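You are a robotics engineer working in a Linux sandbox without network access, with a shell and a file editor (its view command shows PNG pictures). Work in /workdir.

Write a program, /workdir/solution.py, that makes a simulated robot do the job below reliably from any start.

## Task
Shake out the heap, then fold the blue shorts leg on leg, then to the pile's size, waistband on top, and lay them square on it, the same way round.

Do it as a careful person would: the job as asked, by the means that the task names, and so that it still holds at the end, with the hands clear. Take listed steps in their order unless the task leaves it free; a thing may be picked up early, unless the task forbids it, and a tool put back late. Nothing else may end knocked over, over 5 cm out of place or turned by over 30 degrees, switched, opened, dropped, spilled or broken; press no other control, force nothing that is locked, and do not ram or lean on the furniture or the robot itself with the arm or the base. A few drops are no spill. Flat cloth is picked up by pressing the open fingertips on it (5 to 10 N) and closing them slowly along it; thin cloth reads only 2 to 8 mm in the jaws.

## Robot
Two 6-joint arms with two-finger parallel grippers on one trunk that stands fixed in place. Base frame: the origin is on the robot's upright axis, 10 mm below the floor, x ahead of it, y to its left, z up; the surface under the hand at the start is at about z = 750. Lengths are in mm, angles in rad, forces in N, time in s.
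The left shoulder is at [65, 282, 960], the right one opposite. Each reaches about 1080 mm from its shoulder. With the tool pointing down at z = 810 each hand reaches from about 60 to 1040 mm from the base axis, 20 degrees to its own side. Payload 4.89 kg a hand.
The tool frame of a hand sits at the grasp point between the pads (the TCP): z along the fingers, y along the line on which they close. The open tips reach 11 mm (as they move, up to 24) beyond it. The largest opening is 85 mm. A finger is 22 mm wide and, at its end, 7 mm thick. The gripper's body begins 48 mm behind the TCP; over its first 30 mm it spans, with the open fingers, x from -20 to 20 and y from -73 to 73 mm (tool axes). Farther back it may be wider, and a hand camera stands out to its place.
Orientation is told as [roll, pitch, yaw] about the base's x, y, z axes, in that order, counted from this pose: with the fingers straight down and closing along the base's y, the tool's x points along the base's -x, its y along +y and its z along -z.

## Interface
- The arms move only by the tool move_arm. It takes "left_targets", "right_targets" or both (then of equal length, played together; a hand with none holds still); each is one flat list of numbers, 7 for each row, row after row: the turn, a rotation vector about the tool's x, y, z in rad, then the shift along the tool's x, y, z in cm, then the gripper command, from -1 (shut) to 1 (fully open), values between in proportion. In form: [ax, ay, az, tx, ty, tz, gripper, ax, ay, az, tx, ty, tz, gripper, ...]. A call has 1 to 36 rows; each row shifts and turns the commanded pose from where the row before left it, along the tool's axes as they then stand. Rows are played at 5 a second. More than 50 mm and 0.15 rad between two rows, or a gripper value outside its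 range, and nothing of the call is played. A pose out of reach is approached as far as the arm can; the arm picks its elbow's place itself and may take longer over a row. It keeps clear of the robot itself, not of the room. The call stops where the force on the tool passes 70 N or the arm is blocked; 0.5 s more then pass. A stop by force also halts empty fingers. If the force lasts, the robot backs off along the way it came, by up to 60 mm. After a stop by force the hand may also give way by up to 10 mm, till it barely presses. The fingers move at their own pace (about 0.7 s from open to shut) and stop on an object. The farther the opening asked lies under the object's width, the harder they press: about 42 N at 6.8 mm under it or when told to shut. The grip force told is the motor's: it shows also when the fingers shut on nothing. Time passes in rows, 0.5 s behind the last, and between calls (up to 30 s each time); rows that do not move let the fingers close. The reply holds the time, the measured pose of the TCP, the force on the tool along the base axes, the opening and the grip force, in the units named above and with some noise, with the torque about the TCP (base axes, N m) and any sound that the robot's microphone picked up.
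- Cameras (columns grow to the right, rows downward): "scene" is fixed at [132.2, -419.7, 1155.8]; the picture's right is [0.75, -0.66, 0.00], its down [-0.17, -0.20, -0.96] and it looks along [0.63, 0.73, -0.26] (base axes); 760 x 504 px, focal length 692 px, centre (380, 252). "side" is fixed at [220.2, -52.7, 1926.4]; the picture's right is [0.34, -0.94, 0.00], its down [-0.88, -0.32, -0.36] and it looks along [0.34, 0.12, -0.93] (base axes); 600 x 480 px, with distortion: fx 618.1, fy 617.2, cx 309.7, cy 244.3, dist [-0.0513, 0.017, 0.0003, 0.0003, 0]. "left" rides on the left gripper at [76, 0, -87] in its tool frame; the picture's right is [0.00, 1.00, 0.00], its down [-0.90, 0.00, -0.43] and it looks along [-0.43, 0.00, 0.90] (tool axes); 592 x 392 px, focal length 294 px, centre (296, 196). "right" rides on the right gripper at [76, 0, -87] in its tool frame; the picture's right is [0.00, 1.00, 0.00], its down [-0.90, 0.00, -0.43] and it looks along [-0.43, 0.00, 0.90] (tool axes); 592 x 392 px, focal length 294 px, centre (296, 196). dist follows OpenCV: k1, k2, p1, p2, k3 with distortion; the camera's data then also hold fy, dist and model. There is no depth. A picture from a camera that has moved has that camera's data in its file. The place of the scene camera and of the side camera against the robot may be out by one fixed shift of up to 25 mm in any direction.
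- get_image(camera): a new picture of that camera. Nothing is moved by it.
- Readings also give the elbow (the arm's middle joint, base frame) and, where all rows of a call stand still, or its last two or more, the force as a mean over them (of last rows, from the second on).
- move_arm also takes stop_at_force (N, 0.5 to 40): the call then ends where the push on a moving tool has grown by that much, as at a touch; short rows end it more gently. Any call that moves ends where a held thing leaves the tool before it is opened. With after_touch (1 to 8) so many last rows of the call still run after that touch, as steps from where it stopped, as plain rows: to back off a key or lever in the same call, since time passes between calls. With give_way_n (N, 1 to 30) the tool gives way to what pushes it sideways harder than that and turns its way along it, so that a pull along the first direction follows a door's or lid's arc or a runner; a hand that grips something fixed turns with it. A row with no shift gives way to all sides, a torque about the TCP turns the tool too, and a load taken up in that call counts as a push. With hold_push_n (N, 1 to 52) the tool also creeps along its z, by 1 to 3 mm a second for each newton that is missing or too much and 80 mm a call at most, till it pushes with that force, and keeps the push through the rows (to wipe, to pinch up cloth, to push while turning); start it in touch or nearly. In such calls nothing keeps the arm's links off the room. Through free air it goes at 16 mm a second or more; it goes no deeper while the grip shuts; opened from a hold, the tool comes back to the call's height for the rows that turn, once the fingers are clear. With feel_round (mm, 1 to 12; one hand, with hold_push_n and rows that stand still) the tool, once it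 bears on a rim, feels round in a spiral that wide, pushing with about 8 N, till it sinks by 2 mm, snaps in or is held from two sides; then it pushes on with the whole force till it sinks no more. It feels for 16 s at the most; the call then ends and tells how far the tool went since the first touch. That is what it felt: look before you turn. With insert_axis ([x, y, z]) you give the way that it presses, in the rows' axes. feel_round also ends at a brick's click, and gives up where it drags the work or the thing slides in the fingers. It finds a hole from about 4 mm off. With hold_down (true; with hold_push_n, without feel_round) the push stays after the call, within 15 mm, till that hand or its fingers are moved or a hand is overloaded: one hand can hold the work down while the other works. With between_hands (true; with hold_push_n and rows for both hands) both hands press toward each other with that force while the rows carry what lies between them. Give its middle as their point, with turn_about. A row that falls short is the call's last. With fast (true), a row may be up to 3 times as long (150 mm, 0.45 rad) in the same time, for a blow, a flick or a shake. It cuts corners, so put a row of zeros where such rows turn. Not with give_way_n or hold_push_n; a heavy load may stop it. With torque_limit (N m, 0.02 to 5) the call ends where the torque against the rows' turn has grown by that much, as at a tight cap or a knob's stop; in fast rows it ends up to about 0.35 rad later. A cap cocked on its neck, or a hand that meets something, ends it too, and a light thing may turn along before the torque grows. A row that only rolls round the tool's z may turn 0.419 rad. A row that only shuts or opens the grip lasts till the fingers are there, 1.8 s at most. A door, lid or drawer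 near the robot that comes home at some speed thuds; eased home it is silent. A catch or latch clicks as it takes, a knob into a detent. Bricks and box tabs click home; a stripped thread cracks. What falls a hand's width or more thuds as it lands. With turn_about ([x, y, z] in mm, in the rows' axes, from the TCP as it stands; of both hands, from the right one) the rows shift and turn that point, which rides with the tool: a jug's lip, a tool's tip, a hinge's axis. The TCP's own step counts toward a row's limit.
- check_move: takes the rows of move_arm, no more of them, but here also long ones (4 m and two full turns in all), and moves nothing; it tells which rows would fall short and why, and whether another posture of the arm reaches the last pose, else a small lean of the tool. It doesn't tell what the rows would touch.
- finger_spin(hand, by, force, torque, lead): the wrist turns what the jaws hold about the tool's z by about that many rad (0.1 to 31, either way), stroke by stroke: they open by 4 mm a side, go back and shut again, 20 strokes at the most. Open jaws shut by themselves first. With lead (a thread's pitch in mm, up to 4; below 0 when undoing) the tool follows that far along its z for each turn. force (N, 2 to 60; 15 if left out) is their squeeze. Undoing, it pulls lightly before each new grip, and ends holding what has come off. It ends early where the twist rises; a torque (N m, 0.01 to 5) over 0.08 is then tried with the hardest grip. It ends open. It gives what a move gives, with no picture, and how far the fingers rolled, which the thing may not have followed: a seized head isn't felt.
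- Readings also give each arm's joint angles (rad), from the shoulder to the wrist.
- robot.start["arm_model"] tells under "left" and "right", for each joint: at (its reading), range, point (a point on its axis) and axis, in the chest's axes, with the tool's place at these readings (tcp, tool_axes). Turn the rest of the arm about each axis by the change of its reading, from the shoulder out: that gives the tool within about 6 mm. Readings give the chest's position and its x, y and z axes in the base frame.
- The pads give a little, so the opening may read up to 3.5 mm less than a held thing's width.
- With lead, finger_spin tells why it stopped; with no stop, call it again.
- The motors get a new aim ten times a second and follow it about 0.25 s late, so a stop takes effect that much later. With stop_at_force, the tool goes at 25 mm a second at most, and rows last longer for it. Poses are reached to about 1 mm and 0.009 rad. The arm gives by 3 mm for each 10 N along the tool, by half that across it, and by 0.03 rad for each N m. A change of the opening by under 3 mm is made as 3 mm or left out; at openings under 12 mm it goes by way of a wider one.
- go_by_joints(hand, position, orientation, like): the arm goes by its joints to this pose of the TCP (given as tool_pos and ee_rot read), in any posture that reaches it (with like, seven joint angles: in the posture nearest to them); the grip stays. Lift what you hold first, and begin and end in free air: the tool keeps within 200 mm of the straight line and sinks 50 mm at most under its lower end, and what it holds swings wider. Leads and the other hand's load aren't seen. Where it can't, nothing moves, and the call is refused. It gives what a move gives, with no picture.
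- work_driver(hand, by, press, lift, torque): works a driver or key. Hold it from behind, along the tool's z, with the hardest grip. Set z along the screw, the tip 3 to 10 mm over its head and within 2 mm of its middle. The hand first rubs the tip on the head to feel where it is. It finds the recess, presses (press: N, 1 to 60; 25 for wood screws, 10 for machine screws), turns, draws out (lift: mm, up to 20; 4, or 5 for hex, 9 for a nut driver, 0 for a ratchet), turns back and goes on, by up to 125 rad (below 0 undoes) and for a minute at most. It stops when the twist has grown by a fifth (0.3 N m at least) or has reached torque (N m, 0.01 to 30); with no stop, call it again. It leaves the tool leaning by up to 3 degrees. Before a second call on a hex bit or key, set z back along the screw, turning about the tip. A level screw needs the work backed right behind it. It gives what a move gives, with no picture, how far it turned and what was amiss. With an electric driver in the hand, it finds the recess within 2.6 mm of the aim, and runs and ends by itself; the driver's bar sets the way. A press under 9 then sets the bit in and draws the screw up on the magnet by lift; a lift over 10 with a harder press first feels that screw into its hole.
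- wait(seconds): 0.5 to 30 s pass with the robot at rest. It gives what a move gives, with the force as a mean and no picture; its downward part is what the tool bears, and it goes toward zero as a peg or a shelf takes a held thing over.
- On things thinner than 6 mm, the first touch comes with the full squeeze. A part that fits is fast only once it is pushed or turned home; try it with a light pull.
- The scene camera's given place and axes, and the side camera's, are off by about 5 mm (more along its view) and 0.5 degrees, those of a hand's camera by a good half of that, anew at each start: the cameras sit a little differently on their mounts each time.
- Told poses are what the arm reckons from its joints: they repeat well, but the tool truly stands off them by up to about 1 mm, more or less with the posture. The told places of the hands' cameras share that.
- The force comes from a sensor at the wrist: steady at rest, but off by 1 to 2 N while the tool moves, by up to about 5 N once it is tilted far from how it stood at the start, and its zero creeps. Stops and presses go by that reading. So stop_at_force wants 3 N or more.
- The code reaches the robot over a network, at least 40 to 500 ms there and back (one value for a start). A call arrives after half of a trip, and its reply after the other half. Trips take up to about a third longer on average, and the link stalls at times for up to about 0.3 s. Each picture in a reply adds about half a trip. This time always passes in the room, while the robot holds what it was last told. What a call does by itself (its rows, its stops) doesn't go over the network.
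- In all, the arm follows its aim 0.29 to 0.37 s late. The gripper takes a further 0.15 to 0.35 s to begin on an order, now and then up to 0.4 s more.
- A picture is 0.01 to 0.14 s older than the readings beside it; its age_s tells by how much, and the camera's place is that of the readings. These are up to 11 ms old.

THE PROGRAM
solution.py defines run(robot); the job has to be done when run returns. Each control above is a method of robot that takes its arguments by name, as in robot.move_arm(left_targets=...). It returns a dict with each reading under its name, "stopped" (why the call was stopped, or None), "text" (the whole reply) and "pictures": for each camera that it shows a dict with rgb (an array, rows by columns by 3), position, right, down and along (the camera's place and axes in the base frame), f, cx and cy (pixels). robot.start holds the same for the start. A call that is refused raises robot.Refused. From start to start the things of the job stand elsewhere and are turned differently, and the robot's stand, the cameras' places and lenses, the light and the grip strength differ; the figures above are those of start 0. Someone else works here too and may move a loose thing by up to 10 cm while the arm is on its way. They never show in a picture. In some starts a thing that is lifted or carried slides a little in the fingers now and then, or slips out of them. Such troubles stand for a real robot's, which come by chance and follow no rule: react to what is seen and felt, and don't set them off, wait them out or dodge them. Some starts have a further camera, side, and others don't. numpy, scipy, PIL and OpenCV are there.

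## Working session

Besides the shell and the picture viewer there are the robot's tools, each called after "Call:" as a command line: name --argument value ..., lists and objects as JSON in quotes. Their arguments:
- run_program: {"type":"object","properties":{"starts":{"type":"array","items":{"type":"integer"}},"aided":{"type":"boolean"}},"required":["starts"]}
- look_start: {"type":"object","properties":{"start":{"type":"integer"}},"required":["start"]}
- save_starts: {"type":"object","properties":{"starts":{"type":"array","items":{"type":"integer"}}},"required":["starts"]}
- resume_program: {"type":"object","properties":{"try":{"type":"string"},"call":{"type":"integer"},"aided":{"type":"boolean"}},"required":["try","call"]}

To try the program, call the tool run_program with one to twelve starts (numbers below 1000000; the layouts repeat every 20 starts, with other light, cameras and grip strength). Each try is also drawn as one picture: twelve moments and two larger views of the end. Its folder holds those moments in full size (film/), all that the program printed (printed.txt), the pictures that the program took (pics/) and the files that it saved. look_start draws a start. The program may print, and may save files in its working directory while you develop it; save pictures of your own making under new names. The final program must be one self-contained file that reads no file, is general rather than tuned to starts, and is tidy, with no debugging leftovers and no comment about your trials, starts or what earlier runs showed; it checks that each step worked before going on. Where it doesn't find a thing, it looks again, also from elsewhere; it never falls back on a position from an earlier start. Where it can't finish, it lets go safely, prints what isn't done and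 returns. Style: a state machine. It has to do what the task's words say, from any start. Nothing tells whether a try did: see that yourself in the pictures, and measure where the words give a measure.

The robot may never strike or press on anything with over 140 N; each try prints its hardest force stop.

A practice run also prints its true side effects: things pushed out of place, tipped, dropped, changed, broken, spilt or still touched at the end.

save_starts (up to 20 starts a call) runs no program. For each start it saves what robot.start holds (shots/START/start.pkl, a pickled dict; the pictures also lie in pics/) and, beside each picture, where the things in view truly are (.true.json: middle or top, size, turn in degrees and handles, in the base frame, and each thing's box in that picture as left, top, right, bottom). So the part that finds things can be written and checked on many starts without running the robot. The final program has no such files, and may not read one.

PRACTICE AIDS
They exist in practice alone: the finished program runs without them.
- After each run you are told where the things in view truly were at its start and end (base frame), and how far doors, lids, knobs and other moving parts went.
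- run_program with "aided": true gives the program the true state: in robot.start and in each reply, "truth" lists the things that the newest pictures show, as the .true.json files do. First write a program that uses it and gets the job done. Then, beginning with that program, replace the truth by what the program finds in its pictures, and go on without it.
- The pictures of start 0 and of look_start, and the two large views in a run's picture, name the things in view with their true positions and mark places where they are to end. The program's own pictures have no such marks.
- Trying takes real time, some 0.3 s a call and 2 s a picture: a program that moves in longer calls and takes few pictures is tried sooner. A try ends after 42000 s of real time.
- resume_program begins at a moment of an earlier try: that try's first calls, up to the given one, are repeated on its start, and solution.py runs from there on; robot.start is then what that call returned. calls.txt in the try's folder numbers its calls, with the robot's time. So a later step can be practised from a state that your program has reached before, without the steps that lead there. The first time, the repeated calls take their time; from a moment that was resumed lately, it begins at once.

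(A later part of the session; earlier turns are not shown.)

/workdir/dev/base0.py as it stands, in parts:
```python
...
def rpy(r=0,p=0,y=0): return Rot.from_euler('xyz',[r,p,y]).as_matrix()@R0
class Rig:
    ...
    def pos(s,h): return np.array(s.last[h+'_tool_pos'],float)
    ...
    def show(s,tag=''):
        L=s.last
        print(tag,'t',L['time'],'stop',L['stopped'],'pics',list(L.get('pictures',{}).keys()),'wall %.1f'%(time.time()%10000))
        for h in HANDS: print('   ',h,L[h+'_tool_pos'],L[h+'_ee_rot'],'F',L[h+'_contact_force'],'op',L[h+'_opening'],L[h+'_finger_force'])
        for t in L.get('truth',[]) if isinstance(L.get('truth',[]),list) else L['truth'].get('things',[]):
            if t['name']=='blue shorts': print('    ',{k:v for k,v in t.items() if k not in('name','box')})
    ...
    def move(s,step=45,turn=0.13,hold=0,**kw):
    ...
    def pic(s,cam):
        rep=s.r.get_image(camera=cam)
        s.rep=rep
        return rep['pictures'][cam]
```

```bash
cd /workdir && ls -R runs | head -60; cat runs/002_start0/calls.txt | cut -c1-200; cut -c1-420 runs/002_start0/printed.txt | head -150
```

```text
runs:
002_start0

runs/002_start0:
calls.txt
film
film.png
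pics
printed.txt
solution.py

runs/002_start0/film:
00_0s.png
01_8s.png
02_8s.png
03_14s.png
04_20s.png
05_20s.png
06_25s.png
07_25s.png
08_31s.png
09_34s.png
10_34s.png
11_34s.png

runs/002_start0/pics:
000_left.json
000_left.png
000_right.json
000_right.png
000_scene.json
000_scene.png
000_side.json
000_side.png
002_left.json
002_left.png
003_right.json
003_right.png
014_scene.json
014_scene.png
019_left.json
019_left.png
020_right.json
020_right.png
021_scene.json
021_scene.png
022_side.json
022_side.png
1 1.9 s move_arm
2 2.0 s get_image
3 2.2 s get_image
4 5.0 s move_arm
5 7.8 s move_arm
6 9.1 s move_arm
7 10.7 s move_arm
8 14.1 s move_arm
9 19.7 s move_arm
10 24.6 s move_arm
11 24.6 s get_image
12 27.5 s move_arm
13 30.7 s move_arm
14 33.6 s move_arm
15 33.8 s get_image
16 33.9 s get_image
17 34.1 s get_image
18 34.3 s get_image
/workdir/runs/002_start0 2
start t 0.0 stop None pics ['scene', 'right', 'left', 'side'] wall 7885.4
    left [664.2, 306.7, 1012.0] [-0.002, 0.0, -0.002] F [0.0, 0.0, 0.0] op 85.3 0.0
    right [586.0, -100.7, 1027.0] [0.0, 0.0, 0.002] F [0.0, 0.0, 0.0] op 85.3 0.0
     {'centre': [625.0, 83.0, 780.0], 'corners': [[495.0, 193.0, 780.0], [551.0, -12.0, 767.0], [683.0, -54.0, 820.0], [765.0, 145.0, 751.0]], 'top_z': 844.0, 'own_corners': [[602.0, 130.0, 751.0], [600.0, 17.0, 751.0], [574.0, 24.0, 778.0], [571.0, 102.0, 751.0]], 'lies_open': 0.21, 'neck': [651.0, 1.0, 799.0]}
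[{'name': 'blue shorts', 'centre': [625.0, 83.0, 780.0], 'corners': [[495.0, 193.0, 780.0], [551.0, -12.0, 767.0], [683.0, -54.0, 820.0], [765.0, 145.0, 751.0]], 'top_z': 844.0, 'own_corners': [[602.0, 130.0, 751.0], [600.0, 17.0, 751.0], [574.0, 24.0, 778.0], [571.0, 102.0, 751.0]], 'lies_open': 0.21, 'neck': [651.0, 1.0, 799.0]}, {'name': 'folded shorts', 'centre': [436.0, 412.0, 783.0], 'size': [317.0, 278.0, 16.0
look t 1.9 stop None pics [] wall 7886.7
    left [440.1, 400.2, 1100.0] [-0.002, 0.435, 0.0] F [0.0, -0.6, -0.6] op 85.3 0.0
    right [499.8, -100.0, 1199.8] [0.0, 0.297, -0.002] F [0.0, 1.2, -0.7] op 85.3 0.1
     {'centre': [625.0, 83.0, 780.0], 'corners': [[495.0, 193.0, 780.0], [551.0, -12.0, 767.0], [683.0, -54.0, 820.0], [765.0, 145.0, 751.0]], 'top_z': 844.0, 'own_corners': [[602.0, 130.0, 751.0], [600.0, 17.0, 751.0], [574.0, 24.0, 778.0], [571.0, 102.0, 751.0]], 'lies_open': 0.21, 'neck': [651.0, 1.0, 799.0]}
time: 1.9
left_tool_pos: [440.1, 400.2, 1100.0]
left_ee_rot: [-0.002, 0.435, 0.0]
left_contact_force: [0.0, -0.6, -0.6]
left_wrist_torque: [0.09, 0.07, -0.02]
left_opening: 85.3
left_finger_force: 0.0
left_joint angles: [-0.241, -0.045, 0.0, 1.677, 1.208, 1.67, -0.22]
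left_elbow: [42.8, 408.9, 1385.1]
right_tool_pos: [499.8, -100.0, 1199.8]
right_ee_rot: [0.0, 0.297, -0.002]
right_contact_force: [0.0, 1.2, -0.7]
right_wrist_torque: [-0.17, 0.0, 0.06]
right_opening: 85.3
right_finger_force: 0.1
right_joint angles: [0.335, 0.26, 0.0, 1.082, 1.061, 1.475, 0.323]
right_elbow: [160.8, -377.0, 1370.9]
left joints allow a turn about the tool's z of: [2.793, -3.142]
right joints allow a turn about the tool's z of: [2.618, -3.316]
chest position: [0.1, 0.1, 959.9]
chest axes: [[1.0, 0.0, -0.0003], [0.0, 1.0, -0.0001], [0.0003, 0.0001, 1.0]]
dict_keys(['stopped', 'text', 'time', 'left_tool_pos', 'left_ee_rot', 'left_contact_force', 'left_wrist_torque', 'left_opening', 'left_finger_force', 'left_joint angles', 'left_elbow', 'right_tool_pos', 'right_ee_rot', 'right_contact_force', 'right_wrist_torque', 'right_opening', 'right_finger_force', 'right_joint angles', 'right_elbow', "left joints allow a turn about the tool's z of", "right joints allow a turn abo
dict_keys(['stopped', 'text', 'taken', 'truth', 'pictures']) taken
pics t 1.9 stop None pics [] wall 7887.5
    left [440.1, 400.2, 1100.0] [-0.002, 0.435, 0.0] F [0.0, -0.6, -0.6] op 85.3 0.0
    right [499.8, -100.0, 1199.8] [0.0, 0.297, -0.002] F [0.0, 1.2, -0.7] op 85.3 0.1
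     {'centre': [625.0, 83.0, 780.0], 'corners': [[495.0, 193.0, 780.0], [551.0, -12.0, 767.0], [683.0, -54.0, 820.0], [765.0, 145.0, 751.0]], 'top_z': 844.0, 'own_corners': [[602.0, 130.0, 751.0], [600.0, 17.0, 751.0], [574.0, 24.0, 778.0], [571.0, 102.0, 751.0]], 'lies_open': 0.21, 'neck': [651.0, 1.0, 799.0]}
above t 5.0 stop None pics [] wall 7889.2
    left [440.1, 399.7, 1100.5] [0.0, 0.44, 0.0] F [-0.6, -0.3, -0.4] op 85.3 0.0
    right [449.4, -250.2, 800.7] [-0.004, 0.005, 0.003] F [0.1, 0.0, 0.2] op 85.3 0.1
     {'centre': [625.0, 83.0, 780.0], 'corners': [[495.0, 193.0, 780.0], [551.0, -12.0, 767.0], [683.0, -54.0, 820.0], [765.0, 145.0, 751.0]], 'top_z': 844.0, 'own_corners': [[602.0, 130.0, 751.0], [600.0, 17.0, 751.0], [574.0, 24.0, 778.0], [571.0, 102.0, 751.0]], 'lies_open': 0.21, 'neck': [651.0, 1.0, 799.0]}
touch t 7.8 stop stopped in row 11 (right hand): the force on the tool changed by as much as was asked; the commanded pose now lies on the row's line, as far along as the tool got pics [] wall 7890.9
    left [440.2, 399.8, 1100.5] [0.0, 0.441, 0.0] F [0.0, -0.3, -0.1] op 85.3 0.2
    right [450.2, -250.9, 759.9] [0.0, 0.0, 0.004] F [0.3, 0.3, 1.2] op 85.3 0.3
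     {'centre': [625.0, 83.0, 780.0], 'corners': [[495.0, 193.0, 780.0], [551.0, -12.0, 767.0], [683.0, -54.0, 820.0], [765.0, 145.0, 751.0]], 'top_z': 844.0, 'own_corners': [[602.0, 130.0, 751.0], [600.0, 17.0, 751.0], [574.0, 24.0, 778.0], [571.0, 102.0, 751.0]], 'lies_open': 0.21, 'neck': [651.0, 1.0, 799.0]}
time: 7.8
left_tool_pos: [440.2, 399.8, 1100.5]
left_ee_rot: [0.0, 0.441, 0.0]
left_contact_force: [0.0, -0.3, -0.1]
left_wrist_torque: [0.07, 0.01, -0.02]
left_opening: 85.3
left_finger_force: 0.2
left_joint angles: [-0.239, -0.04, 0.0, 1.672, 1.201, 1.672, -0.216]
left_elbow: [44.9, 409.0, 1384.9]
right_tool_pos: [450.2, -250.9, 759.9]
right_ee_rot: [0.0, 0.0, 0.004]
right_contact_force: [0.3, 0.3, 1.2]
right_wrist_torque: [-0.04, -0.01, 0.03]
right_opening: 85.3
right_finger_force: 0.3
right_joint angles: [0.089, 0.344, 0.0, 2.377, 2.721, 1.571, 0.084]
right_elbow: [202.0, -400.0, 1359.9]
right joints allow a turn about the tool's z of: [2.967, -3.142]
chest position: [-0.1, -0.0, 959.9]
chest axes: [[1.0, 0.0, 0.0], [0.0, 1.0, 0.0], [0.0, 0.0, 1.0]]
stopped in row 11 (right hand): the force on the tool changed by as much as was asked; the commanded pose now lies on the row's line, as far along as the tool got
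still t 9.1 stop None pics [] wall 7891.8
    left [440.2, 399.8, 1100.5] [0.0, 0.441, 0.0] F [-0.3, -0.6, -0.6] op 85.3 0.1
    right [450.2, -250.9, 759.9] [0.002, 0.0, 0.004] F [0.0, 0.0, 0.5] op 85.3 0.3
     {'centre': [625.0, 83.0, 780.0], 'corners': [[495.0, 193.0, 780.0], [551.0, -12.0, 767.0], [683.0, -54.0, 820.0], [765.0, 145.0, 751.0]], 'top_z': 844.0, 'own_corners': [[602.0, 130.0, 751.0], [600.0, 17.0, 751.0], [574.0, 24.0, 778.0], [571.0, 102.0, 751.0]], 'lies_open': 0.21, 'neck': [651.0, 1.0, 799.0]}
up t 10.7 stop None pics [] wall 7892.8
    left [440.2, 399.7, 1100.5] [0.0, 0.441, 0.0] F [-0.5, -1.0, -0.4] op 85.3 0.1
    right [449.9, -249.2, 899.5] [0.002, -0.001, -0.005] F [0.3, -0.1, -0.6] op 85.3 0.1
     {'centre': [625.0, 83.0, 780.0], 'corners': [[495.0, 193.0, 780.0], [551.0, -12.0, 767.0], [683.0, -54.0, 820.0], [765.0, 145.0, 751.0]], 'top_z': 844.0, 'own_corners': [[602.0, 130.0, 751.0], [600.0, 17.0, 751.0], [574.0, 24.0, 778.0], [571.0, 102.0, 751.0]], 'lies_open': 0.21, 'neck': [651.0, 1.0, 799.0]}
over t 14.1 stop None pics [] wall 7894.8
    left [399.9, 400.0, 1099.6] [0.003, 0.0, 0.0] F [0.2, -0.1, 0.0] op 85.3 0.0
    right [625.6, 82.3, 899.9] [0.002, 0.0, -0.005] F [0.0, -0.3, 0.0] op 85.3 0.0
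     {'centre': [625.0, 83.0, 780.0], 'corners': [[495.0, 193.0, 780.0], [551.0, -12.0, 767.0], [683.0, -54.0, 820.0], [765.0, 145.0, 751.0]], 'top_z': 844.0, 'own_corners': [[602.0, 130.0, 751.0], [600.0, 17.0, 751.0], [574.0, 24.0, 778.0], [571.0, 102.0, 751.0]], 'lies_open': 0.21, 'neck': [651.0, 1.0, 799.0]}
touch t 19.7 stop stopped in row 25 (right hand): the force on the tool changed by as much as was asked; the commanded pose now lies on the row's line, as far along as the tool got pics [] wall 7917.6
    left [399.9, 400.1, 1099.6] [0.003, 0.0, 0.0] F [0.5, 0.2, -0.1] op 85.3 0.0
    right [625.6, 82.2, 787.2] [0.002, 0.0, 0.003] F [0.2, -0.1, 2.3] op 85.3 0.7
     {'centre': [625.0, 83.0, 773.0], 'corners': [[494.0, 194.0, 780.0], [549.0, -9.0, 757.0], [683.0, -51.0, 819.0], [766.0, 145.0, 751.0]], 'top_z': 828.0, 'own_corners': [[601.0, 129.0, 750.0], [600.0, 17.0, 751.0], [576.0, 20.0, 777.0], [570.0, 102.0, 751.0]], 'lies_open': 0.21, 'neck': [652.0, -1.0, 784.0]}
shut t 24.6 stop None pics [] wall 7982.3
    left [399.5, 400.0, 1099.8] [0.003, 0.0, 0.0] F [0.3, -0.3, -0.3] op 85.3 0.1
    right [626.1, 81.5, 794.0] [0.003, -0.007, 0.003] F [-1.8, -2.2, 14.6] op 16.4 42.1
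     {'centre': [626.0, 83.0, 772.0], 'corners': [[498.0, 190.0, 782.0], [550.0, -10.0, 758.0], [682.0, -44.0, 807.0], [764.0, 146.0, 751.0]], 'top_z': 825.0, 'own_corners': [[602.0, 123.0, 750.0], [600.0, 17.0, 751.0], [586.0, 32.0, 781.0], [570.0, 101.0, 751.0]], 'lies_open': 0.2, 'neck': [650.0, 32.0, 774.0]}
time: 24.6
left_tool_pos: [399.5, 400.0, 1099.8]
left_ee_rot: [0.003, 0.0, 0.0]
left_contact_force: [0.3, -0.3, -0.3]
left_mean force: [0.32, -0.01, -0.07]
left_wrist_torque: [0.03, 0.05, 0.02]
left_opening: 85.3
left_finger_force: 0.1
left_joint angles: [-0.344, -0.435, 0.0, 2.016, 1.581, 1.574, -0.342]
left_elbow: [-105.9, 353.1, 1344.9]
right_tool_pos: [626.1, 81.5, 794.0]
right_ee_rot: [0.003, -0.007, 0.003]
right_contact_force: [-1.8, -2.2, 14.6]
right_mean force: [-1.09, 0.14, 9.53]
right_wrist_torque: [0.05, -0.02, -0.02]
right_opening: 16.4
right_finger_force: 42.1
right_joint angles: [0.546, 0.829, 0.0, 1.314, 2.15, 1.571, 0.543]
right_elbow: [324.0, -251.1, 1247.0]
right joints allow a turn about the tool's z of: [2.443, -3.491]
chest position: [-0.4, -0.1, 959.9]
chest axes: [[1.0, 0.0, 0.0003], [0.0, 1.0, 0.0001], [-0.0003, -0.0001, 1.0]]
lift t 27.5 stop None pics [] wall 8020.4
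    left [399.9, 400.1, 1099.6] [0.003, 0.0, 0.0] F [0.0, -0.3, -0.2] op 85.3 0.1
    right [521.1, 1.6, 993.7] [-0.005, 0.007, 0.005] F [0.5, -0.3, -2.5] op 15.6 38.4
     {'centre': [541.0, 18.0, 879.0], 'corners': [[532.0, 161.0, 759.0], [381.0, 56.0, 812.0], [597.0, -90.0, 887.0], [710.0, 59.0, 779.0]], 'top_z': 1023.0, 'own_corners': [[590.0, 115.0, 751.0], [547.0, 25.0, 751.0], [491.0, -22.0, 905.0], [478.0, -14.0, 849.0]], 'lies_open': 0.21, 'neck': [555.0, -36.0, 944.0]}
lift t 30.7 stop None pics [] wall 8052.9
    left [399.9, 400.0, 1099.6] [0.003, 0.0, 0.0] F [0.4, -0.2, 0.0] op 85.3 0.0
    right [479.9, -50.5, 1350.4] [0.0, 0.003, -0.002] F [0.1, 0.0, -2.7] op 15.6 38.1
     {'centre': [489.0, -47.0, 1222.0], 'corners': [[343.0, -9.0, 1149.0], [345.0, -52.0, 1184.0], [557.0, -142.0, 1244.0], [602.0, -30.0, 1205.0]], 'top_z': 1380.0, 'own_corners': [[536.0, -48.0, 964.0], [518.0, -59.0, 1078.0], [450.0, -74.0, 1262.0], [434.0, -68.0, 1205.0]], 'lies_open': 0.12, 'neck': [514.0, -87.0, 1301.0]}
look t 33.6 stop stopped in row 12 (left hand): the arm was blocked (forearm on something outside); the commanded pose is now the measured one pics [] wall 8082.6
    left [452.9, 398.5, 1067.6] [-0.281, -0.752, -0.873] F [0.6, -0.1, 2.5] op 85.3 0.0
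    right [480.1, -50.9, 1350.2] [0.0, 0.003, -0.002] F [0.2, -0.2, -2.5] op 15.6 38.1
     {'centre': [490.0, -47.0, 1222.0], 'corners': [[481.0, 64.0, 1121.0], [345.0, -51.0, 1183.0], [557.0, -143.0, 1244.0], [599.0, -19.0, 1201.0]], 'top_z': 1380.0, 'own_corners': [[536.0, -49.0, 963.0], [518.0, -60.0, 1078.0], [450.0, -75.0, 1262.0], [434.0, -69.0, 1205.0]], 'lies_open': 0.13, 'neck': [515.0, -88.0, 1301.0]}
[{'name': 'blue shorts', 'centre': [489.0, -47.0, 1222.0], 'corners': [[485.0, 65.0, 1108.0], [345.0, -52.0, 1184.0], [557.0, -143.0, 1244.0], [604.0, -32.0, 1206.0]], 'top_z': 1380.0, 'own_corners': [[536.0, -43.0, 963.0], [518.0, -58.0, 1077.0], [450.0, -74.0, 1262.0], [434.0, -68.0, 1205.0]], 'lies_open': 0.12, 'neck': [514.0, -88.0, 1301.0]}, {'name': 'folded shorts', 'centre': [436.0, 412.0, 783.0], 'size': [317
end t 33.6 stop stopped in row 12 (left hand): the arm was blocked (forearm on something outside); the commanded pose is now the measured one pics [] wall 8091.2
    left [452.9, 398.5, 1067.6] [-0.281, -0.752, -0.873] F [0.6, -0.1, 2.5] op 85.3 0.0
    right [480.1, -50.9, 1350.2] [0.0, 0.003, -0.002] F [0.2, -0.2, -2.5] op 15.6 38.1
     {'centre': [490.0, -47.0, 1222.0], 'corners': [[481.0, 64.0, 1121.0], [345.0, -51.0, 1183.0], [557.0, -143.0, 1244.0], [599.0, -19.0, 1201.0]], 'top_z': 1380.0, 'own_corners': [[536.0, -49.0, 963.0], [518.0, -60.0, 1078.0], [450.0, -75.0, 1262.0], [434.0, -69.0, 1205.0]], 'lies_open': 0.13, 'neck': [515.0, -88.0, 1301.0]}
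```

View /workdir/runs/002_start0/film.png

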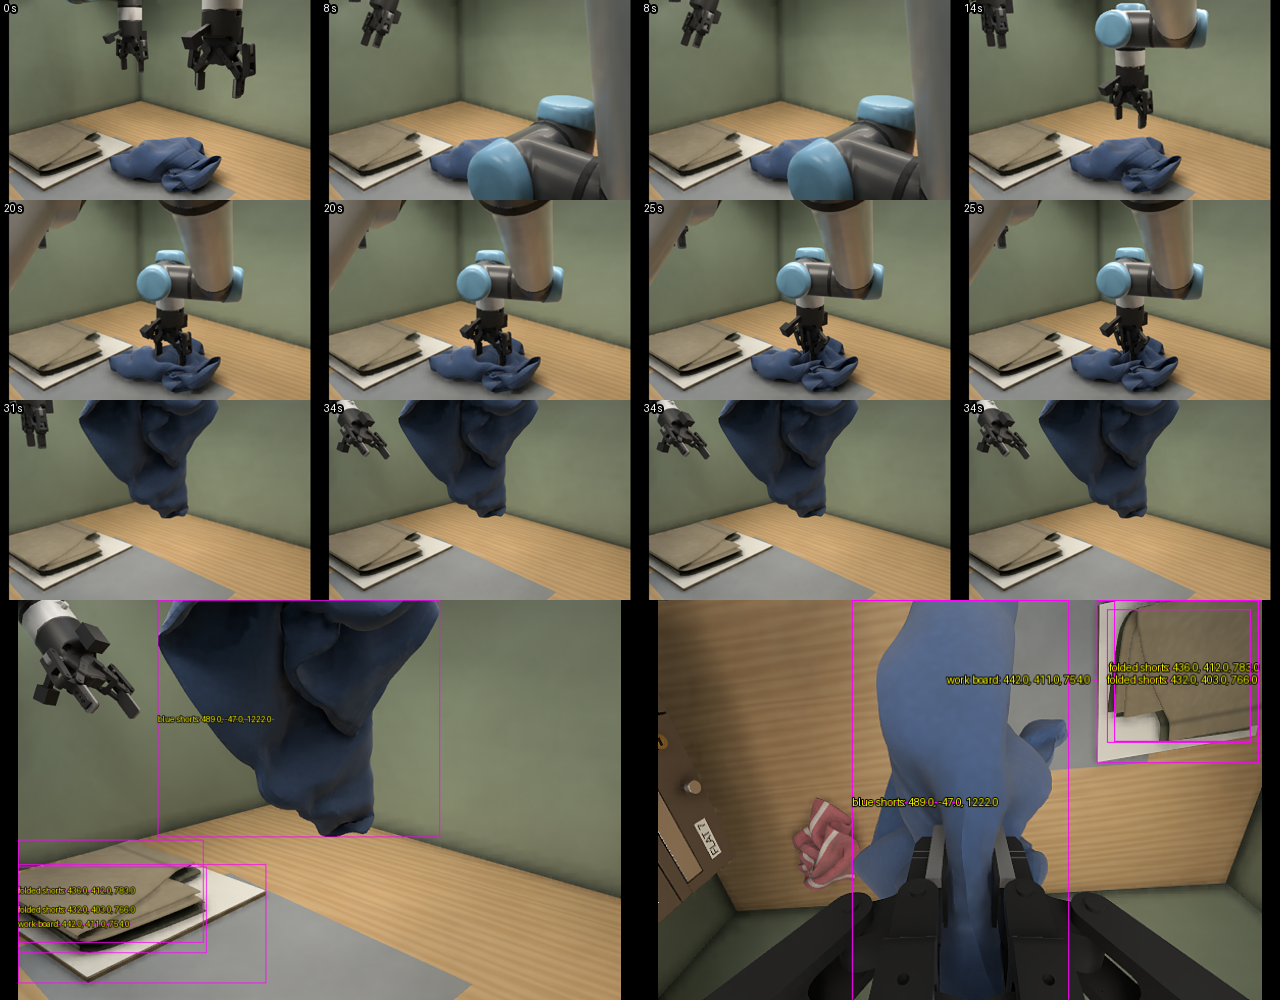

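```bash
cd /workdir && cat > dev/mont.py <<'EOF'
import sys,cv2,numpy as np,os
def mont(files,out,cols=2,w=None,labels=None):
    ims=[cv2.imread(f) if isinstance(f,str) else f for f in files]
    w=w or max(i.shape[1] for i in ims)
    ims=[cv2.resize(i,(w,int(i.shape[0]*w/i.shape[1])),interpolation=cv2.INTER_CUBIC if w>i.shape[1] else cv2.INTER_AREA) for i in ims]
    h=max(i.shape[0] for i in ims)
    o=np.zeros((h*((len(ims)+cols-1)//cols),w*cols,3),np.uint8)
    for k,i in enumerate(ims):
        i=i.copy()
        t=labels[k] if labels else (os.path.basename(files[k])[:-4] if isinstance(files[k],str) else str(k))
        cv2.putText(i,t,(3,14),0,.5,(0,0,0),3); cv2.putText(i,t,(3,14),0,.5,(0,255,255),1)
        o[k//cols*h:k//cols*h+i.shape[0],k%cols*w:k%cols*w+w]=i
    cv2.imwrite(out,o)
if __name__=='__main__':
    mont(sys.argv[4:],sys.argv[1],int(sys.argv[2]),int(sys.argv[3]))
EOF
P=runs/002_start0/pics; python3 dev/mont.py v/a.jpg 2 888 $P/002_left.png $P/003_right.png $P/019_left.png $P/022_side.png
```

```text
(no output)
```

View /workdir/v/a.jpg

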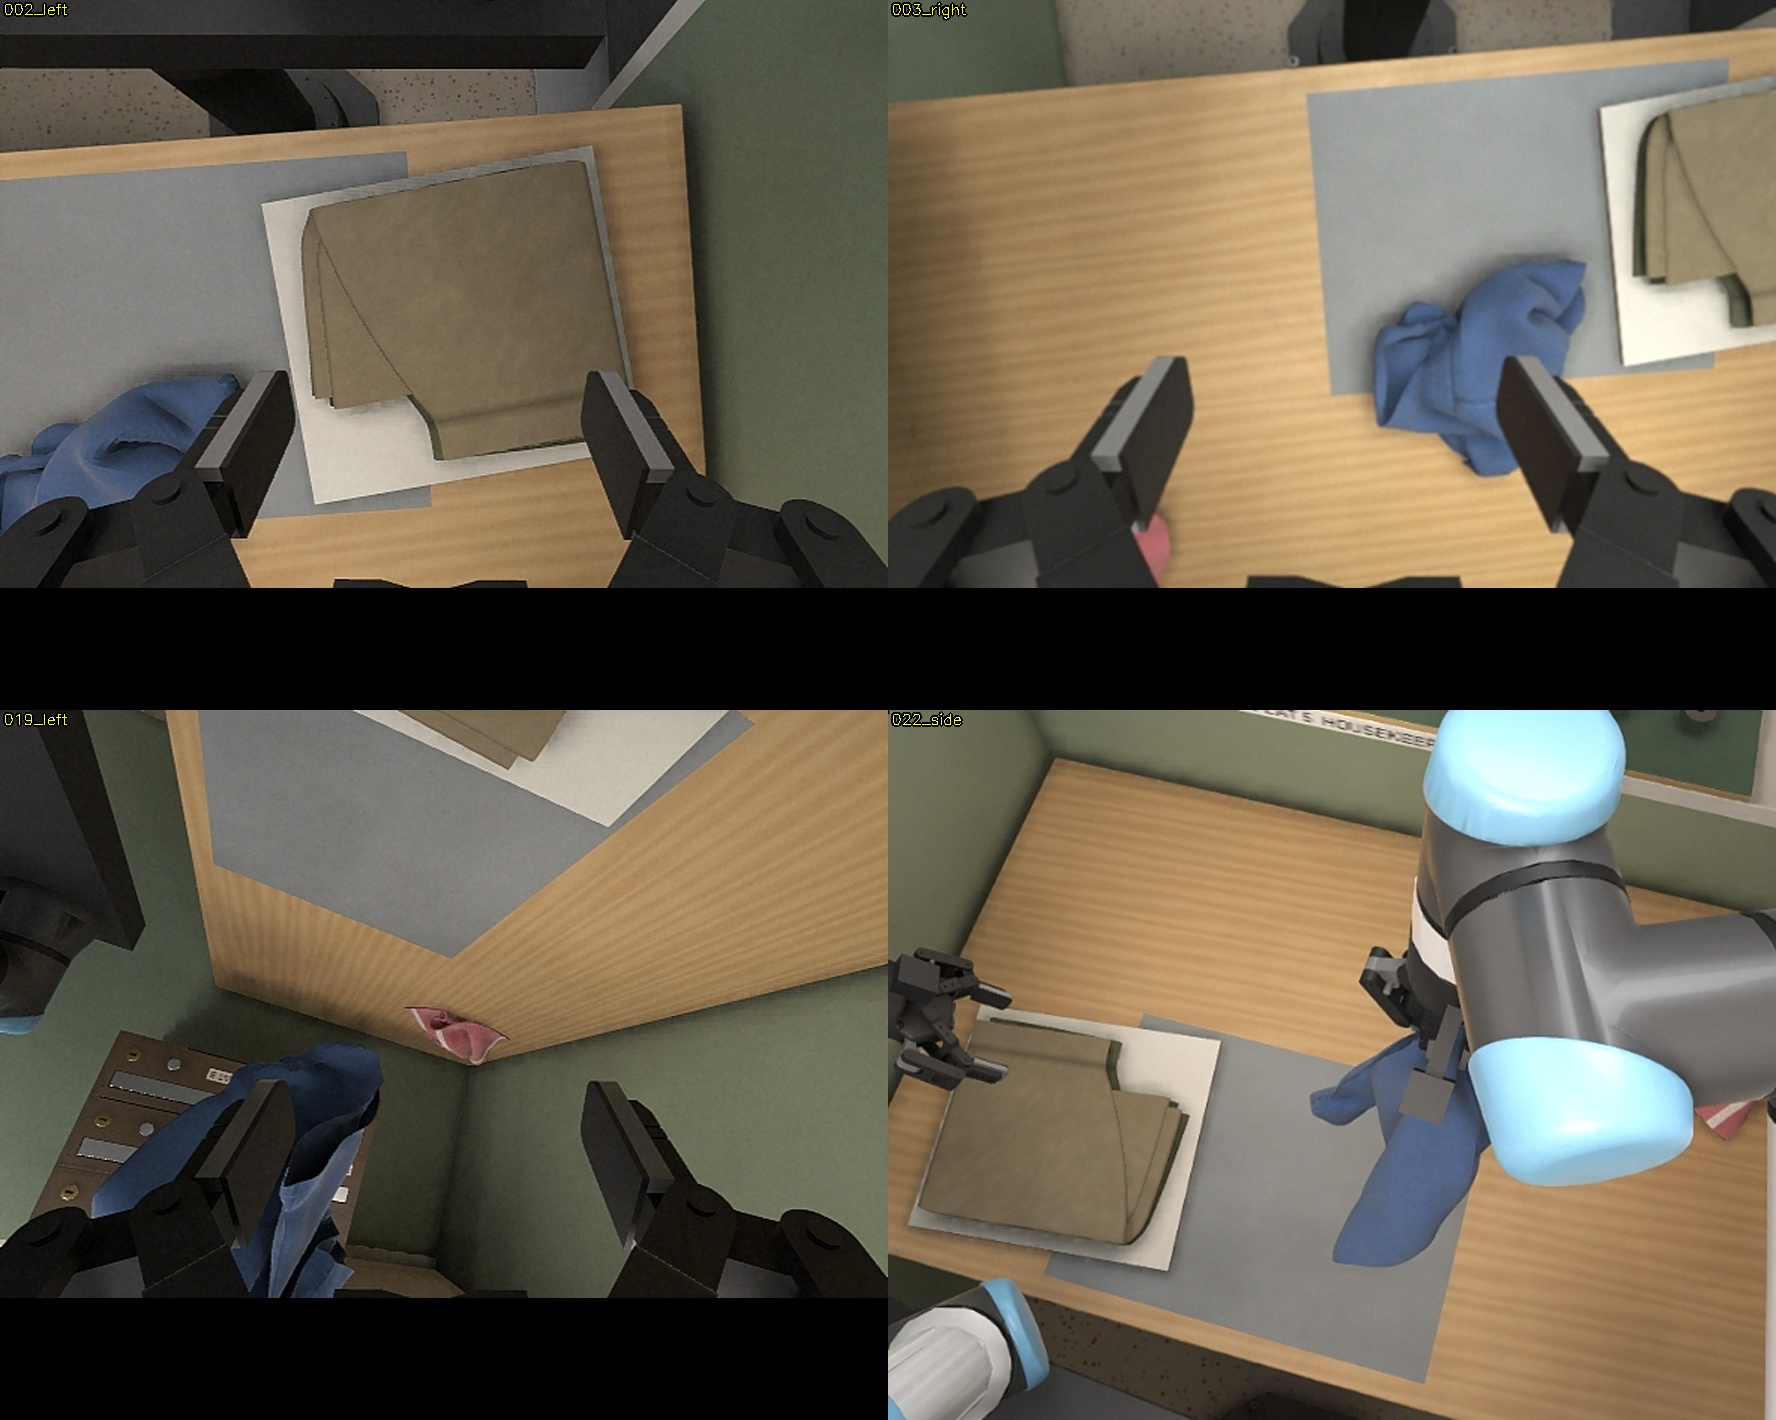

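```bash
cd /workdir && cat > dev/vis.py <<'EOF'
import json,cv2,numpy as np
def load(f):
    f=f[:-4] if f.endswith('.png') else f
    c=json.load(open(f+'.json'))
    for k in('position','right','down','along'): c[k]=np.array(c[k],float)
    c['rgb']=cv2.imread(f+'.png')[:,:,::-1].copy()
    return c
def proj(c,P):
    d=np.asarray(P,float)-c['position']
    z=d@c['along']; z=np.where(z>1,z,np.nan); x=d@c['right']/z; y=d@c['down']/z
    if 'dist' in c:
        k1,k2,p1,p2,k3=c['dist']; r=x*x+y*y; s=1+k1*r+k2*r*r+k3*r**3
        x,y=x*s+2*p1*x*y+p2*(r+2*x*x),y*s+p1*(r+2*y*y)+2*p2*x*y
    return np.stack([c['cx']+c['f']*x,c['cy']+c.get('fy',c['f'])*y],-1)-0.5
def ray(c,uv):
    uv=np.asarray(uv,float)+0.5
    x=(uv[...,0]-c['cx'])/c['f']; y=(uv[...,1]-c['cy'])/c.get('fy',c['f'])
    if 'dist' in c:
        x0,y0=x,y
        for _ in range(5):
            k1,k2,p1,p2,k3=c['dist']; r=x*x+y*y; s=1+k1*r+k2*r*r+k3*r**3
            x,y=x0/s,y0/s
    return c['along']+x[...,None]*c['right']+y[...,None]*c['down']
def onz(c,uv,z):
    d=ray(c,uv); return c['position']+d*((z-c['position'][2])/d[...,2])[...,None]
def ortho(c,z,x=(200,1050),y=(-700,700),s=1.0,grid=True):
    X,Y=np.meshgrid(np.arange(x[1],x[0],-s),np.arange(y[1],y[0],-s),indexing='ij')
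    uv=np.nan_to_num(proj(c,np.stack([X,Y,X*0+z],-1)),nan=-9).astype(np.float32)
    o=cv2.remap(c['rgb'][:,:,::-1].copy(),uv[...,0],uv[...,1],cv2.INTER_CUBIC)
    if grid:
        for gx in range(int(np.ceil(x[0]/100))*100,int(x[1]),100):
            cv2.putText(o,str(gx),(0,int((x[1]-gx)/s)+4),0,.4,(0,255,255),1)
            for gy in range(int(np.ceil(y[0]/100))*100,int(y[1]),100):
                cv2.drawMarker(o,(int((y[1]-gy)/s),int((x[1]-gx)/s)),(0,255,255),0,5)
                cv2.putText(o,str(gy),(int((y[1]-gy)/s)-12,o.shape[0]-3),0,.4,(0,255,255),1)
    return o
EOF
python3 -c "
import sys; sys.path.insert(0,'dev')
from vis import *
np.set_printoptions(precision=0,suppress=True)
P='runs/002_start0/pics/'
c=load(P+'002_left'); print('front-left',onz(c,(682/1.5,104/1.5),749),onz(c,(0,153/1.5),749),onz(c,(706/1.5,470/1.5),749))
print('mat',onz(c,(406/1.5,152/1.5),749),onz(c,(431/1.5,507/1.5),749))
cv2.imwrite('v/a.png',ortho(c,788,(240,640),(200,640),.5))
c=load(P+'019_left'); print('front-right',onz(c,(217/1.5,(985-710)/1.5),749),'back-right',onz(c,(475/1.5,(1066-710)/1.5),749),onz(c,(886/1.5,(965-710)/1.5),749))
c=load(P+'022_side'); print('back-left',onz(c,((1056-888)/1.48,(758-710)/1.48),749))
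c=load(P+'000_side'); print('shelf',[onz(c,uv,1369) for uv in [(300,14),(590,68)]],[onz(c,uv,1340) for uv in [(300,20),(590,84)]])
cv2.imwrite('v/b.png',cv2.resize(c['rgb'][:120,150:,::-1],None,fx=3,fy=3))
"
```

```text
front-left [212. 651. 749.] [264. -60. 749.] [595. 679. 749.]
mat [262. 363. 749.] [634. 390. 749.]
front-right [ 330. -792.  749.] back-right [1133. -738.  749.] [1043.  311.  749.]
back-left [992. 723. 749.]
shelf [array([ 681.,  126., 1369.]), array([ 722., -199., 1369.])] [array([ 696.,  132., 1340.]), array([ 726., -211., 1340.])]
```

View /workdir/v/a.png

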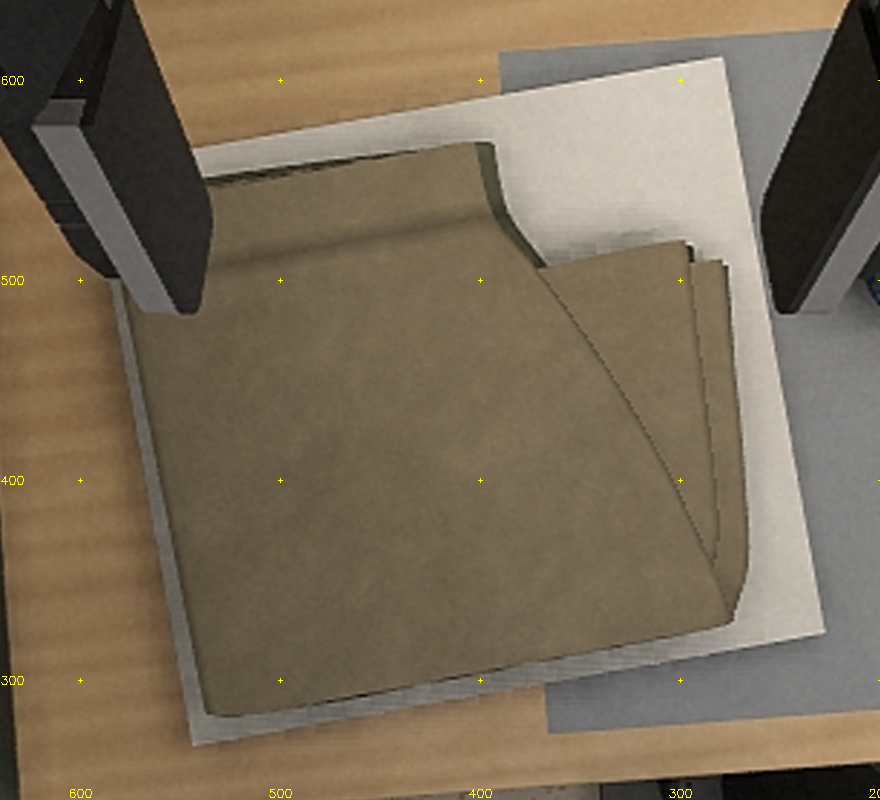

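View /workdir/v/b.png

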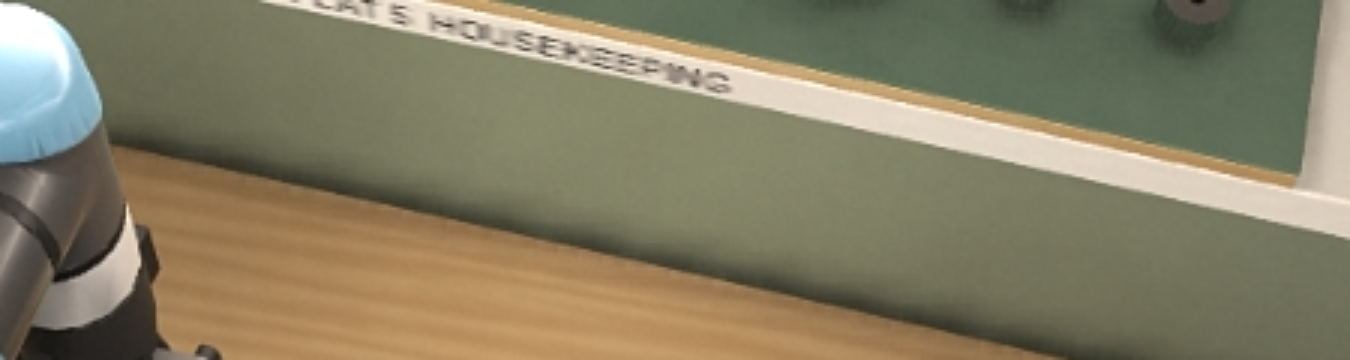

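```bash
cd /workdir && cat > dev/t2.py <<'EOF'
def run(robot):
    g=Rig(robot); g.show('start')
    l,r=g.pos('left'),g.pos('right')
    g.move(left=((450,200,l[2]+20),rpy()),right=((450,-200,r[2]+20),rpy()))
    g.move(left=((400,200,1380),rpy(0,0.1,0)),right=((400,-200,1380),rpy(0,0.1,0)),hold=2); g.show('look')
    g.pic('left'); g.pic('right')
    g.move(left=((400,200,1200),rpy(0.3,0.3,0)),right=((400,-200,1200),rpy(-0.3,0.3,0)),hold=2); g.show('look')
    g.pic('left'); g.pic('right')
    g.move(left=((450,150,1050),rpy(0,-1.3,0.3)),right=((450,-150,1050),rpy(0,-1.3,-0.5)),hold=2); g.show('look')
    g.pic('left'); g.pic('right')
    g.show('end')
EOF
cat dev/base0.py dev/t2.py > solution.py
```

```text
(no output)
```

Call:
run_program --starts '[20,21,22,23,24,25,27,29,31,32,34,35]' --aided true

```text
start 20: the program ran to its end; ended at 12 s after 10 calls; force stops 0; side effects: none; picture: runs/003_start20/film.png
truly, at the start (base frame, mm): blue shorts middle [625.0, 84.0, 780.0], its own corners (two of the hem, then the upper outer ends) [[602.0, 130.0, 751.0], [600.0, 17.0, 751.0], [574.0, 24.0, 778.0], [571.0, 102.0, 751.0]], the middle of its top edge [651.0, 2.0, 799.0], 21% lying open; folded shorts middle [436.0, 412.0, 783.0], turned -79.0 degrees; folded shorts middle [432.0, 403.0, 766.0], turned -81.0 degrees; work board middle [441.0, 411.0, 754.0], turned -80.0 degrees
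truly, at the end (base frame, mm): blue shorts middle [625.0, 84.0, 780.0], its own corners (two of the hem, then the upper outer ends) [[602.0, 130.0, 751.0], [600.0, 17.0, 751.0], [574.0, 24.0, 778.0], [571.0, 102.0, 751.0]], the middle of its top edge [651.0, 2.0, 799.0], 21% lying open; letter box lock of flat 5 middle [515.0, -522.0, 1125.0], turned to 0.0 degrees (shut 0.0, open 90.0); letter box lock of flat 7 middle [515.0, -522.0, 1000.0], turned to 0.0 degrees (shut 0.0, open 90.0); letter box door of flat 8 middle [344.0, -521.0, 1016.0], turned to 0.0 degrees (shut 0.0, open 88.0); letter flap of flat 7 middle [614.0, -501.0, 1050.0], turned to -0.0 degrees (shut 0.0, open 80.0); letter box door of flat 7 middle [613.0, -501.0, 1016.0], turned to 0.0 degrees (shut 0.0, open 88.0); folded shorts middle [436.0, 412.0, 783.0], turned -79.0 degrees; letter box door of flat 5 middle [613.0, -501.0, 1141.0], turned to 0.0 degrees (shut 0.0, open 88.0); letter flap of flat 5 middle [614.0, -501.0, 1175.0], turned to -0.0 degrees (shut 0.0, open 80.0); folded shorts middle [432.0, 403.0, 766.0], turned -81.0 degrees; work board middle [441.0, 411.0, 754.0], turned -80.0 degrees
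truly, parts that move: letter flap of flat 6 turns from 0 (shut) to 80 (open) degrees: -0 at the start, -0 to -0 on the way, -0 at the end; letter box door of flat 6 turns from 0 (shut) to 88 (open) degrees: 0 at the start, 0 to 0 on the way, 0 at the end; letter flap of flat 5 turns from 0 (shut) to 80 (open) degrees: -0 at the start, -0 to -0 on the way, -0 at the end; letter box lock of flat 5 turns from 0 (shut) to 90 (open) degrees: 0 at the start, 0 to 0 on the way, 0 at the end; letter box door of flat 5 turns from 0 (shut) to 88 (open) degrees: 0 at the start, 0 to 0 on the way, 0 at the end; letter flap of flat 8 turns from 0 (shut) to 80 (open) degrees: -0 at the start, -0 to -0 on the way, -0 at the end; letter box door of flat 8 turns from 0 (shut) to 88 (open) degrees: 0 at the start, 0 to 0 on the way, 0 at the end; letter box lock of flat 7 turns from 0 (shut) to 90 (open) degrees: 0 at the start, 0 to 0 on the way, 0 at the end
[550.4, -105.1, 1073.5] [0.0, 0.0, 0.0] F [0.0, 0.0, 0.0] op 85.3 0.0
     {'centre': [625.0, 84.0, 780.0], 'corners': [[495.0, 193.0, 780.0], [551.0, -12.0, 767.0], [683.0, -54.0, 820.0], [765.0, 145.0, 751.0]], 'top_z': 845.0, 'own_corners': [[602.0, 130.0, 751.0], [600.0, 17.0, 751.0], [574.0, 24.0, 778.0], [571.0, 102.0, 751.0]], 'lies_open': 0.21, 'neck': [651.0, 2.0, 799.0]}
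look t 5.0 stop None pics [] wall 8412.3
    left [400.6, 201.0, 1380.4] [-0.005, 0.103, 0.002] F [0.1, -0.1, -0.8] op 85.3 0.0
    right [399.4, -200.0, 1380.6] [-0.002, 0.099, 0.0] F [0.8, 0.0, 0.4] op 85.3 0.1
     {'centre': [625.0, 84.0, 780.0], 'corners': [[495.0, 193.0, 780.0], [551.0, -12.0, 767.0], [683.0, -54.0, 820.0], [765.0, 145.0, 751.0]], 'top_z': 845.0, 'own_corners': [[602.0, 130.0, 751.0], [600.0, 17.0, 751.0], [574.0, 24.0, 778.0], [571.0, 102.0, 751.0]], 'lies_open': 0.21, 'neck': [651.0, 2.0, 799.0]}
look t 7.7 stop None pics [] wall 8414.8
    left [400.1, 200.6, 1200.5] [0.305, 0.301, 0.0] F [1.2, -0.3, -1.4] op 85.3 0.0
    right [399.8, -199.9, 1200.4] [-0.3, 0.302, 0.002] F [0.7, -1.9, -0.3] op 85.3 0.0
     {'centre': [625.0, 84.0, 780.0], 'corners': [[495.0, 193.0, 780.0], [551.0, -12.0, 767.0], [683.0, -54.0, 820.0], [765.0, 145.0, 751.0]], 'top_z': 845.0, 'own_corners': [[602.0, 130.0, 751.0], [600.0, 17.0, 751.0], [574.0, 24.0, 778.0], [571.0, 102.0, 751.0]], 'lies_open': 0.21, 'neck': [651.0, 2.0, 799.0]}
look t 11.4 stop None pics [] wall 8417.5
    left [445.9, 153.5, 1061.3] [0.112, -1.182, 0.187] F [0.8, -0.9, 1.2] op 85.3 0.0
    right [441.6, -158.1, 1075.3] [-0.211, -1.037, -0.264] F [-4.0, 2.9, 1.4] op 85.3 0.0
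     {'centre': [625.0, 84.0, 780.0], 'corners': [[495.0, 193.0, 780.0], [551.0, -12.0, 767.0], [683.0, -54.0, 820.0], [765.0, 145.0, 751.0]], 'top_z': 845.0, 'own_corners': [[602.0, 130.0, 751.0], [600.0, 17.0, 751.0], [574.0, 24.0, 778.0], [571.0, 102.0, 751.0]], 'lies_open': 0.21, 'neck': [651.0, 2.0, 799.0]}
end t 11.4 stop None pics [] wall 8418.4
    left [445.9, 153.5, 1061.3] [0.112, -1.182, 0.187] F [0.8, -0.9, 1.2] op 85.3 0.0
    right [441.6, -158.1, 1075.3] [-0.211, -1.037, -0.264] F [-4.0, 2.9, 1.4] op 85.3 0.0
     {'centre': [625.0, 84.0, 780.0], 'corners': [[495.0, 193.0, 780.0], [551.0, -12.0, 767.0], [683.0, -54.0, 820.0], [765.0, 145.0, 751.0]], 'top_z': 845.0, 'own_corners': [[602.0, 130.0, 751.0], [600.0, 17.0, 751.0], [574.0, 24.0, 778.0], [571.0, 102.0, 751.0]], 'lies_open': 0.21, 'neck': [651.0, 2.0, 799.0]}

start 21: the program ran to its end; ended at 12 s after 10 calls; force stops 0; side effects: none; picture: runs/003_start21/film.png
truly, at the start (base frame, mm): blue shorts middle [655.0, -136.0, 782.0], its own corners (two of the hem, then the upper outer ends) [[607.0, -121.0, 750.0], [605.0, -239.0, 750.0], [712.0, -259.0, 753.0], [748.0, -113.0, 752.0]], the middle of its top edge [670.0, -213.0, 750.0], 18% lying open; folded shorts middle [528.0, 194.0, 782.0], turned -95.0 degrees; folded shorts middle [519.0, 183.0, 765.0], turned -97.0 degrees; work board middle [533.0, 191.0, 753.0], turned -96.0 degrees
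truly, at the end (base frame, mm): blue shorts middle [655.0, -136.0, 782.0], its own corners (two of the hem, then the upper outer ends) [[607.0, -121.0, 750.0], [605.0, -239.0, 750.0], [712.0, -259.0, 753.0], [748.0, -113.0, 752.0]], the middle of its top edge [670.0, -213.0, 750.0], 18% lying open; folded shorts middle [528.0, 194.0, 782.0], turned -95.0 degrees; folded shorts middle [519.0, 183.0, 765.0], turned -97.0 degrees; work board middle [533.0, 191.0, 753.0], turned -96.0 degrees
 85.2 0.1
     {'centre': [655.0, -136.0, 782.0], 'corners': [[715.0, -41.0, 751.0], [570.0, -68.0, 795.0], [600.0, -253.0, 750.0], [769.0, -211.0, 760.0]], 'top_z': 871.0, 'own_corners': [[607.0, -121.0, 750.0], [605.0, -239.0, 750.0], [712.0, -259.0, 753.0], [748.0, -113.0, 752.0]], 'lies_open': 0.18, 'neck': [670.0, -213.0, 750.0]}
look t 4.8 stop None pics [] wall 8412.6
    left [400.8, 199.7, 1379.3] [0.003, 0.103, 0.0] F [0.0, -0.3, -0.6] op 85.2 0.1
    right [400.6, -201.0, 1378.9] [0.002, 0.099, -0.003] F [0.5, 0.1, 0.1] op 85.2 0.1
     {'centre': [655.0, -136.0, 782.0], 'corners': [[715.0, -41.0, 751.0], [570.0, -68.0, 795.0], [600.0, -253.0, 750.0], [769.0, -211.0, 760.0]], 'top_z': 871.0, 'own_corners': [[607.0, -121.0, 750.0], [605.0, -239.0, 750.0], [712.0, -259.0, 753.0], [748.0, -113.0, 752.0]], 'lies_open': 0.18, 'neck': [670.0, -213.0, 750.0]}
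look t 7.2 stop None pics [] wall 8414.7
    left [399.6, 199.5, 1200.1] [0.298, 0.297, 0.0] F [0.3, 0.0, 0.1] op 85.2 0.0
    right [400.1, -200.5, 1200.7] [-0.298, 0.304, -0.005] F [0.7, -0.6, 0.2] op 85.2 0.1
     {'centre': [655.0, -136.0, 782.0], 'corners': [[715.0, -41.0, 751.0], [570.0, -68.0, 795.0], [600.0, -253.0, 750.0], [769.0, -211.0, 760.0]], 'top_z': 871.0, 'own_corners': [[607.0, -121.0, 750.0], [605.0, -239.0, 750.0], [712.0, -259.0, 753.0], [748.0, -113.0, 752.0]], 'lies_open': 0.18, 'neck': [670.0, -213.0, 750.0]}
look t 11.1 stop None pics [] wall 8417.6
    left [446.0, 153.5, 1061.5] [0.11, -1.178, 0.188] F [-0.4, 3.4, 0.6] op 85.2 0.1
    right [441.7, -158.2, 1074.7] [-0.211, -1.049, -0.258] F [0.3, 2.5, 1.2] op 85.2 0.2
     {'centre': [655.0, -136.0, 782.0], 'corners': [[715.0, -41.0, 751.0], [570.0, -68.0, 795.0], [600.0, -253.0, 750.0], [769.0, -211.0, 760.0]], 'top_z': 871.0, 'own_corners': [[607.0, -121.0, 750.0], [605.0, -239.0, 750.0], [712.0, -259.0, 753.0], [748.0, -113.0, 752.0]], 'lies_open': 0.18, 'neck': [670.0, -213.0, 750.0]}
end t 11.1 stop None pics [] wall 8418.5
    left [446.0, 153.5, 1061.5] [0.11, -1.178, 0.188] F [-0.4, 3.4, 0.6] op 85.2 0.1
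    right [441.7, -158.2, 1074.7] [-0.211, -1.049, -0.258] F [0.3, 2.5, 1.2] op 85.2 0.2
     {'centre': [655.0, -136.0, 782.0], 'corners': [[715.0, -41.0, 751.0], [570.0, -68.0, 795.0], [600.0, -253.0, 750.0], [769.0, -211.0, 760.0]], 'top_z': 871.0, 'own_corners': [[607.0, -121.0, 750.0], [605.0, -239.0, 750.0], [712.0, -259.0, 753.0], [748.0, -113.0, 752.0]], 'lies_open': 0.18, 'neck': [670.0, -213.0, 750.0]}

start 22: the program ran to its end; ended at 12 s after 10 calls; force stops 0; side effects: none; picture: runs/003_start22/film.png
truly, at the start (base frame, mm): blue shorts middle [653.0, 76.0, 774.0], its own corners (two of the hem, then the upper outer ends) [[677.0, 29.0, 745.0], [677.0, 142.0, 745.0], [703.0, 136.0, 772.0], [707.0, 58.0, 745.0]], the middle of its top edge [626.0, 157.0, 793.0], 21% lying open; letter flap of flat 7 middle [624.0, -500.0, 1044.0], turned to -0.0 degrees (shut 0.0, open 80.0); letter box door of flat 7 middle [624.0, -499.0, 1010.0], turned to 0.0 degrees (shut 0.0, open 88.0); letter box door of flat 5 middle [624.0, -499.0, 1135.0], turned to 0.0 degrees (shut 0.0, open 88.0); folded shorts middle [396.0, 392.0, 777.0], turned -83.0 degrees; letter flap of flat 5 middle [624.0, -500.0, 1169.0], turned to -0.0 degrees (shut 0.0, open 80.0); folded shorts middle [390.0, 378.0, 760.0], turned -86.0 degrees; work board middle [401.0, 390.0, 748.0], turned -85.0 degrees; letter box lock of flat 5 middle [526.0, -522.0, 1118.0], turned to 0.0 degrees (shut 0.0, open 90.0); letter box lock of flat 7 middle [526.0, -522.0, 993.0], turned to 0.0 degrees (shut 0.0, open 90.0)
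truly, at the end (base frame, mm): blue shorts middle [653.0, 76.0, 774.0], its own corners (two of the hem, then the upper outer ends) [[677.0, 29.0, 745.0], [677.0, 142.0, 745.0], [703.0, 136.0, 772.0], [707.0, 58.0, 745.0]], the middle of its top edge [626.0, 157.0, 793.0], 21% lying open; letter box lock of flat 5 middle [526.0, -522.0, 1118.0], turned to 0.0 degrees (shut 0.0, open 90.0); letter box door of flat 6 middle [355.0, -524.0, 1135.0], turned to 0.0 degrees (shut 0.0, open 88.0); letter box door of flat 8 middle [355.0, -524.0, 1010.0], turned to 0.0 degrees (shut 0.0, open 88.0); letter box lock of flat 7 middle [526.0, -522.0, 993.0], turned to 0.0 degrees (shut 0.0, open 90.0); folded shorts middle [396.0, 392.0, 777.0], turned -83.0 degrees; letter flap of flat 7 middle [624.0, -500.0, 1044.0], turned to -0.0 degrees (shut 0.0, open 80.0); letter box door of flat 5 middle [624.0, -499.0, 1135.0], turned to 0.0 degrees (shut 0.0, open 88.0); letter box door of flat 7 middle [624.0, -499.0, 1010.0], turned to 0.0 degrees (shut 0.0, open 88.0); folded shorts middle [390.0, 378.0, 760.0], turned -86.0 degrees; work board middle [401.0, 390.0, 748.0], turned -85.0 degrees; letter flap of flat 5 middle [624.0, -500.0, 1169.0], turned to -0.0 degrees (shut 0.0, open 80.0)
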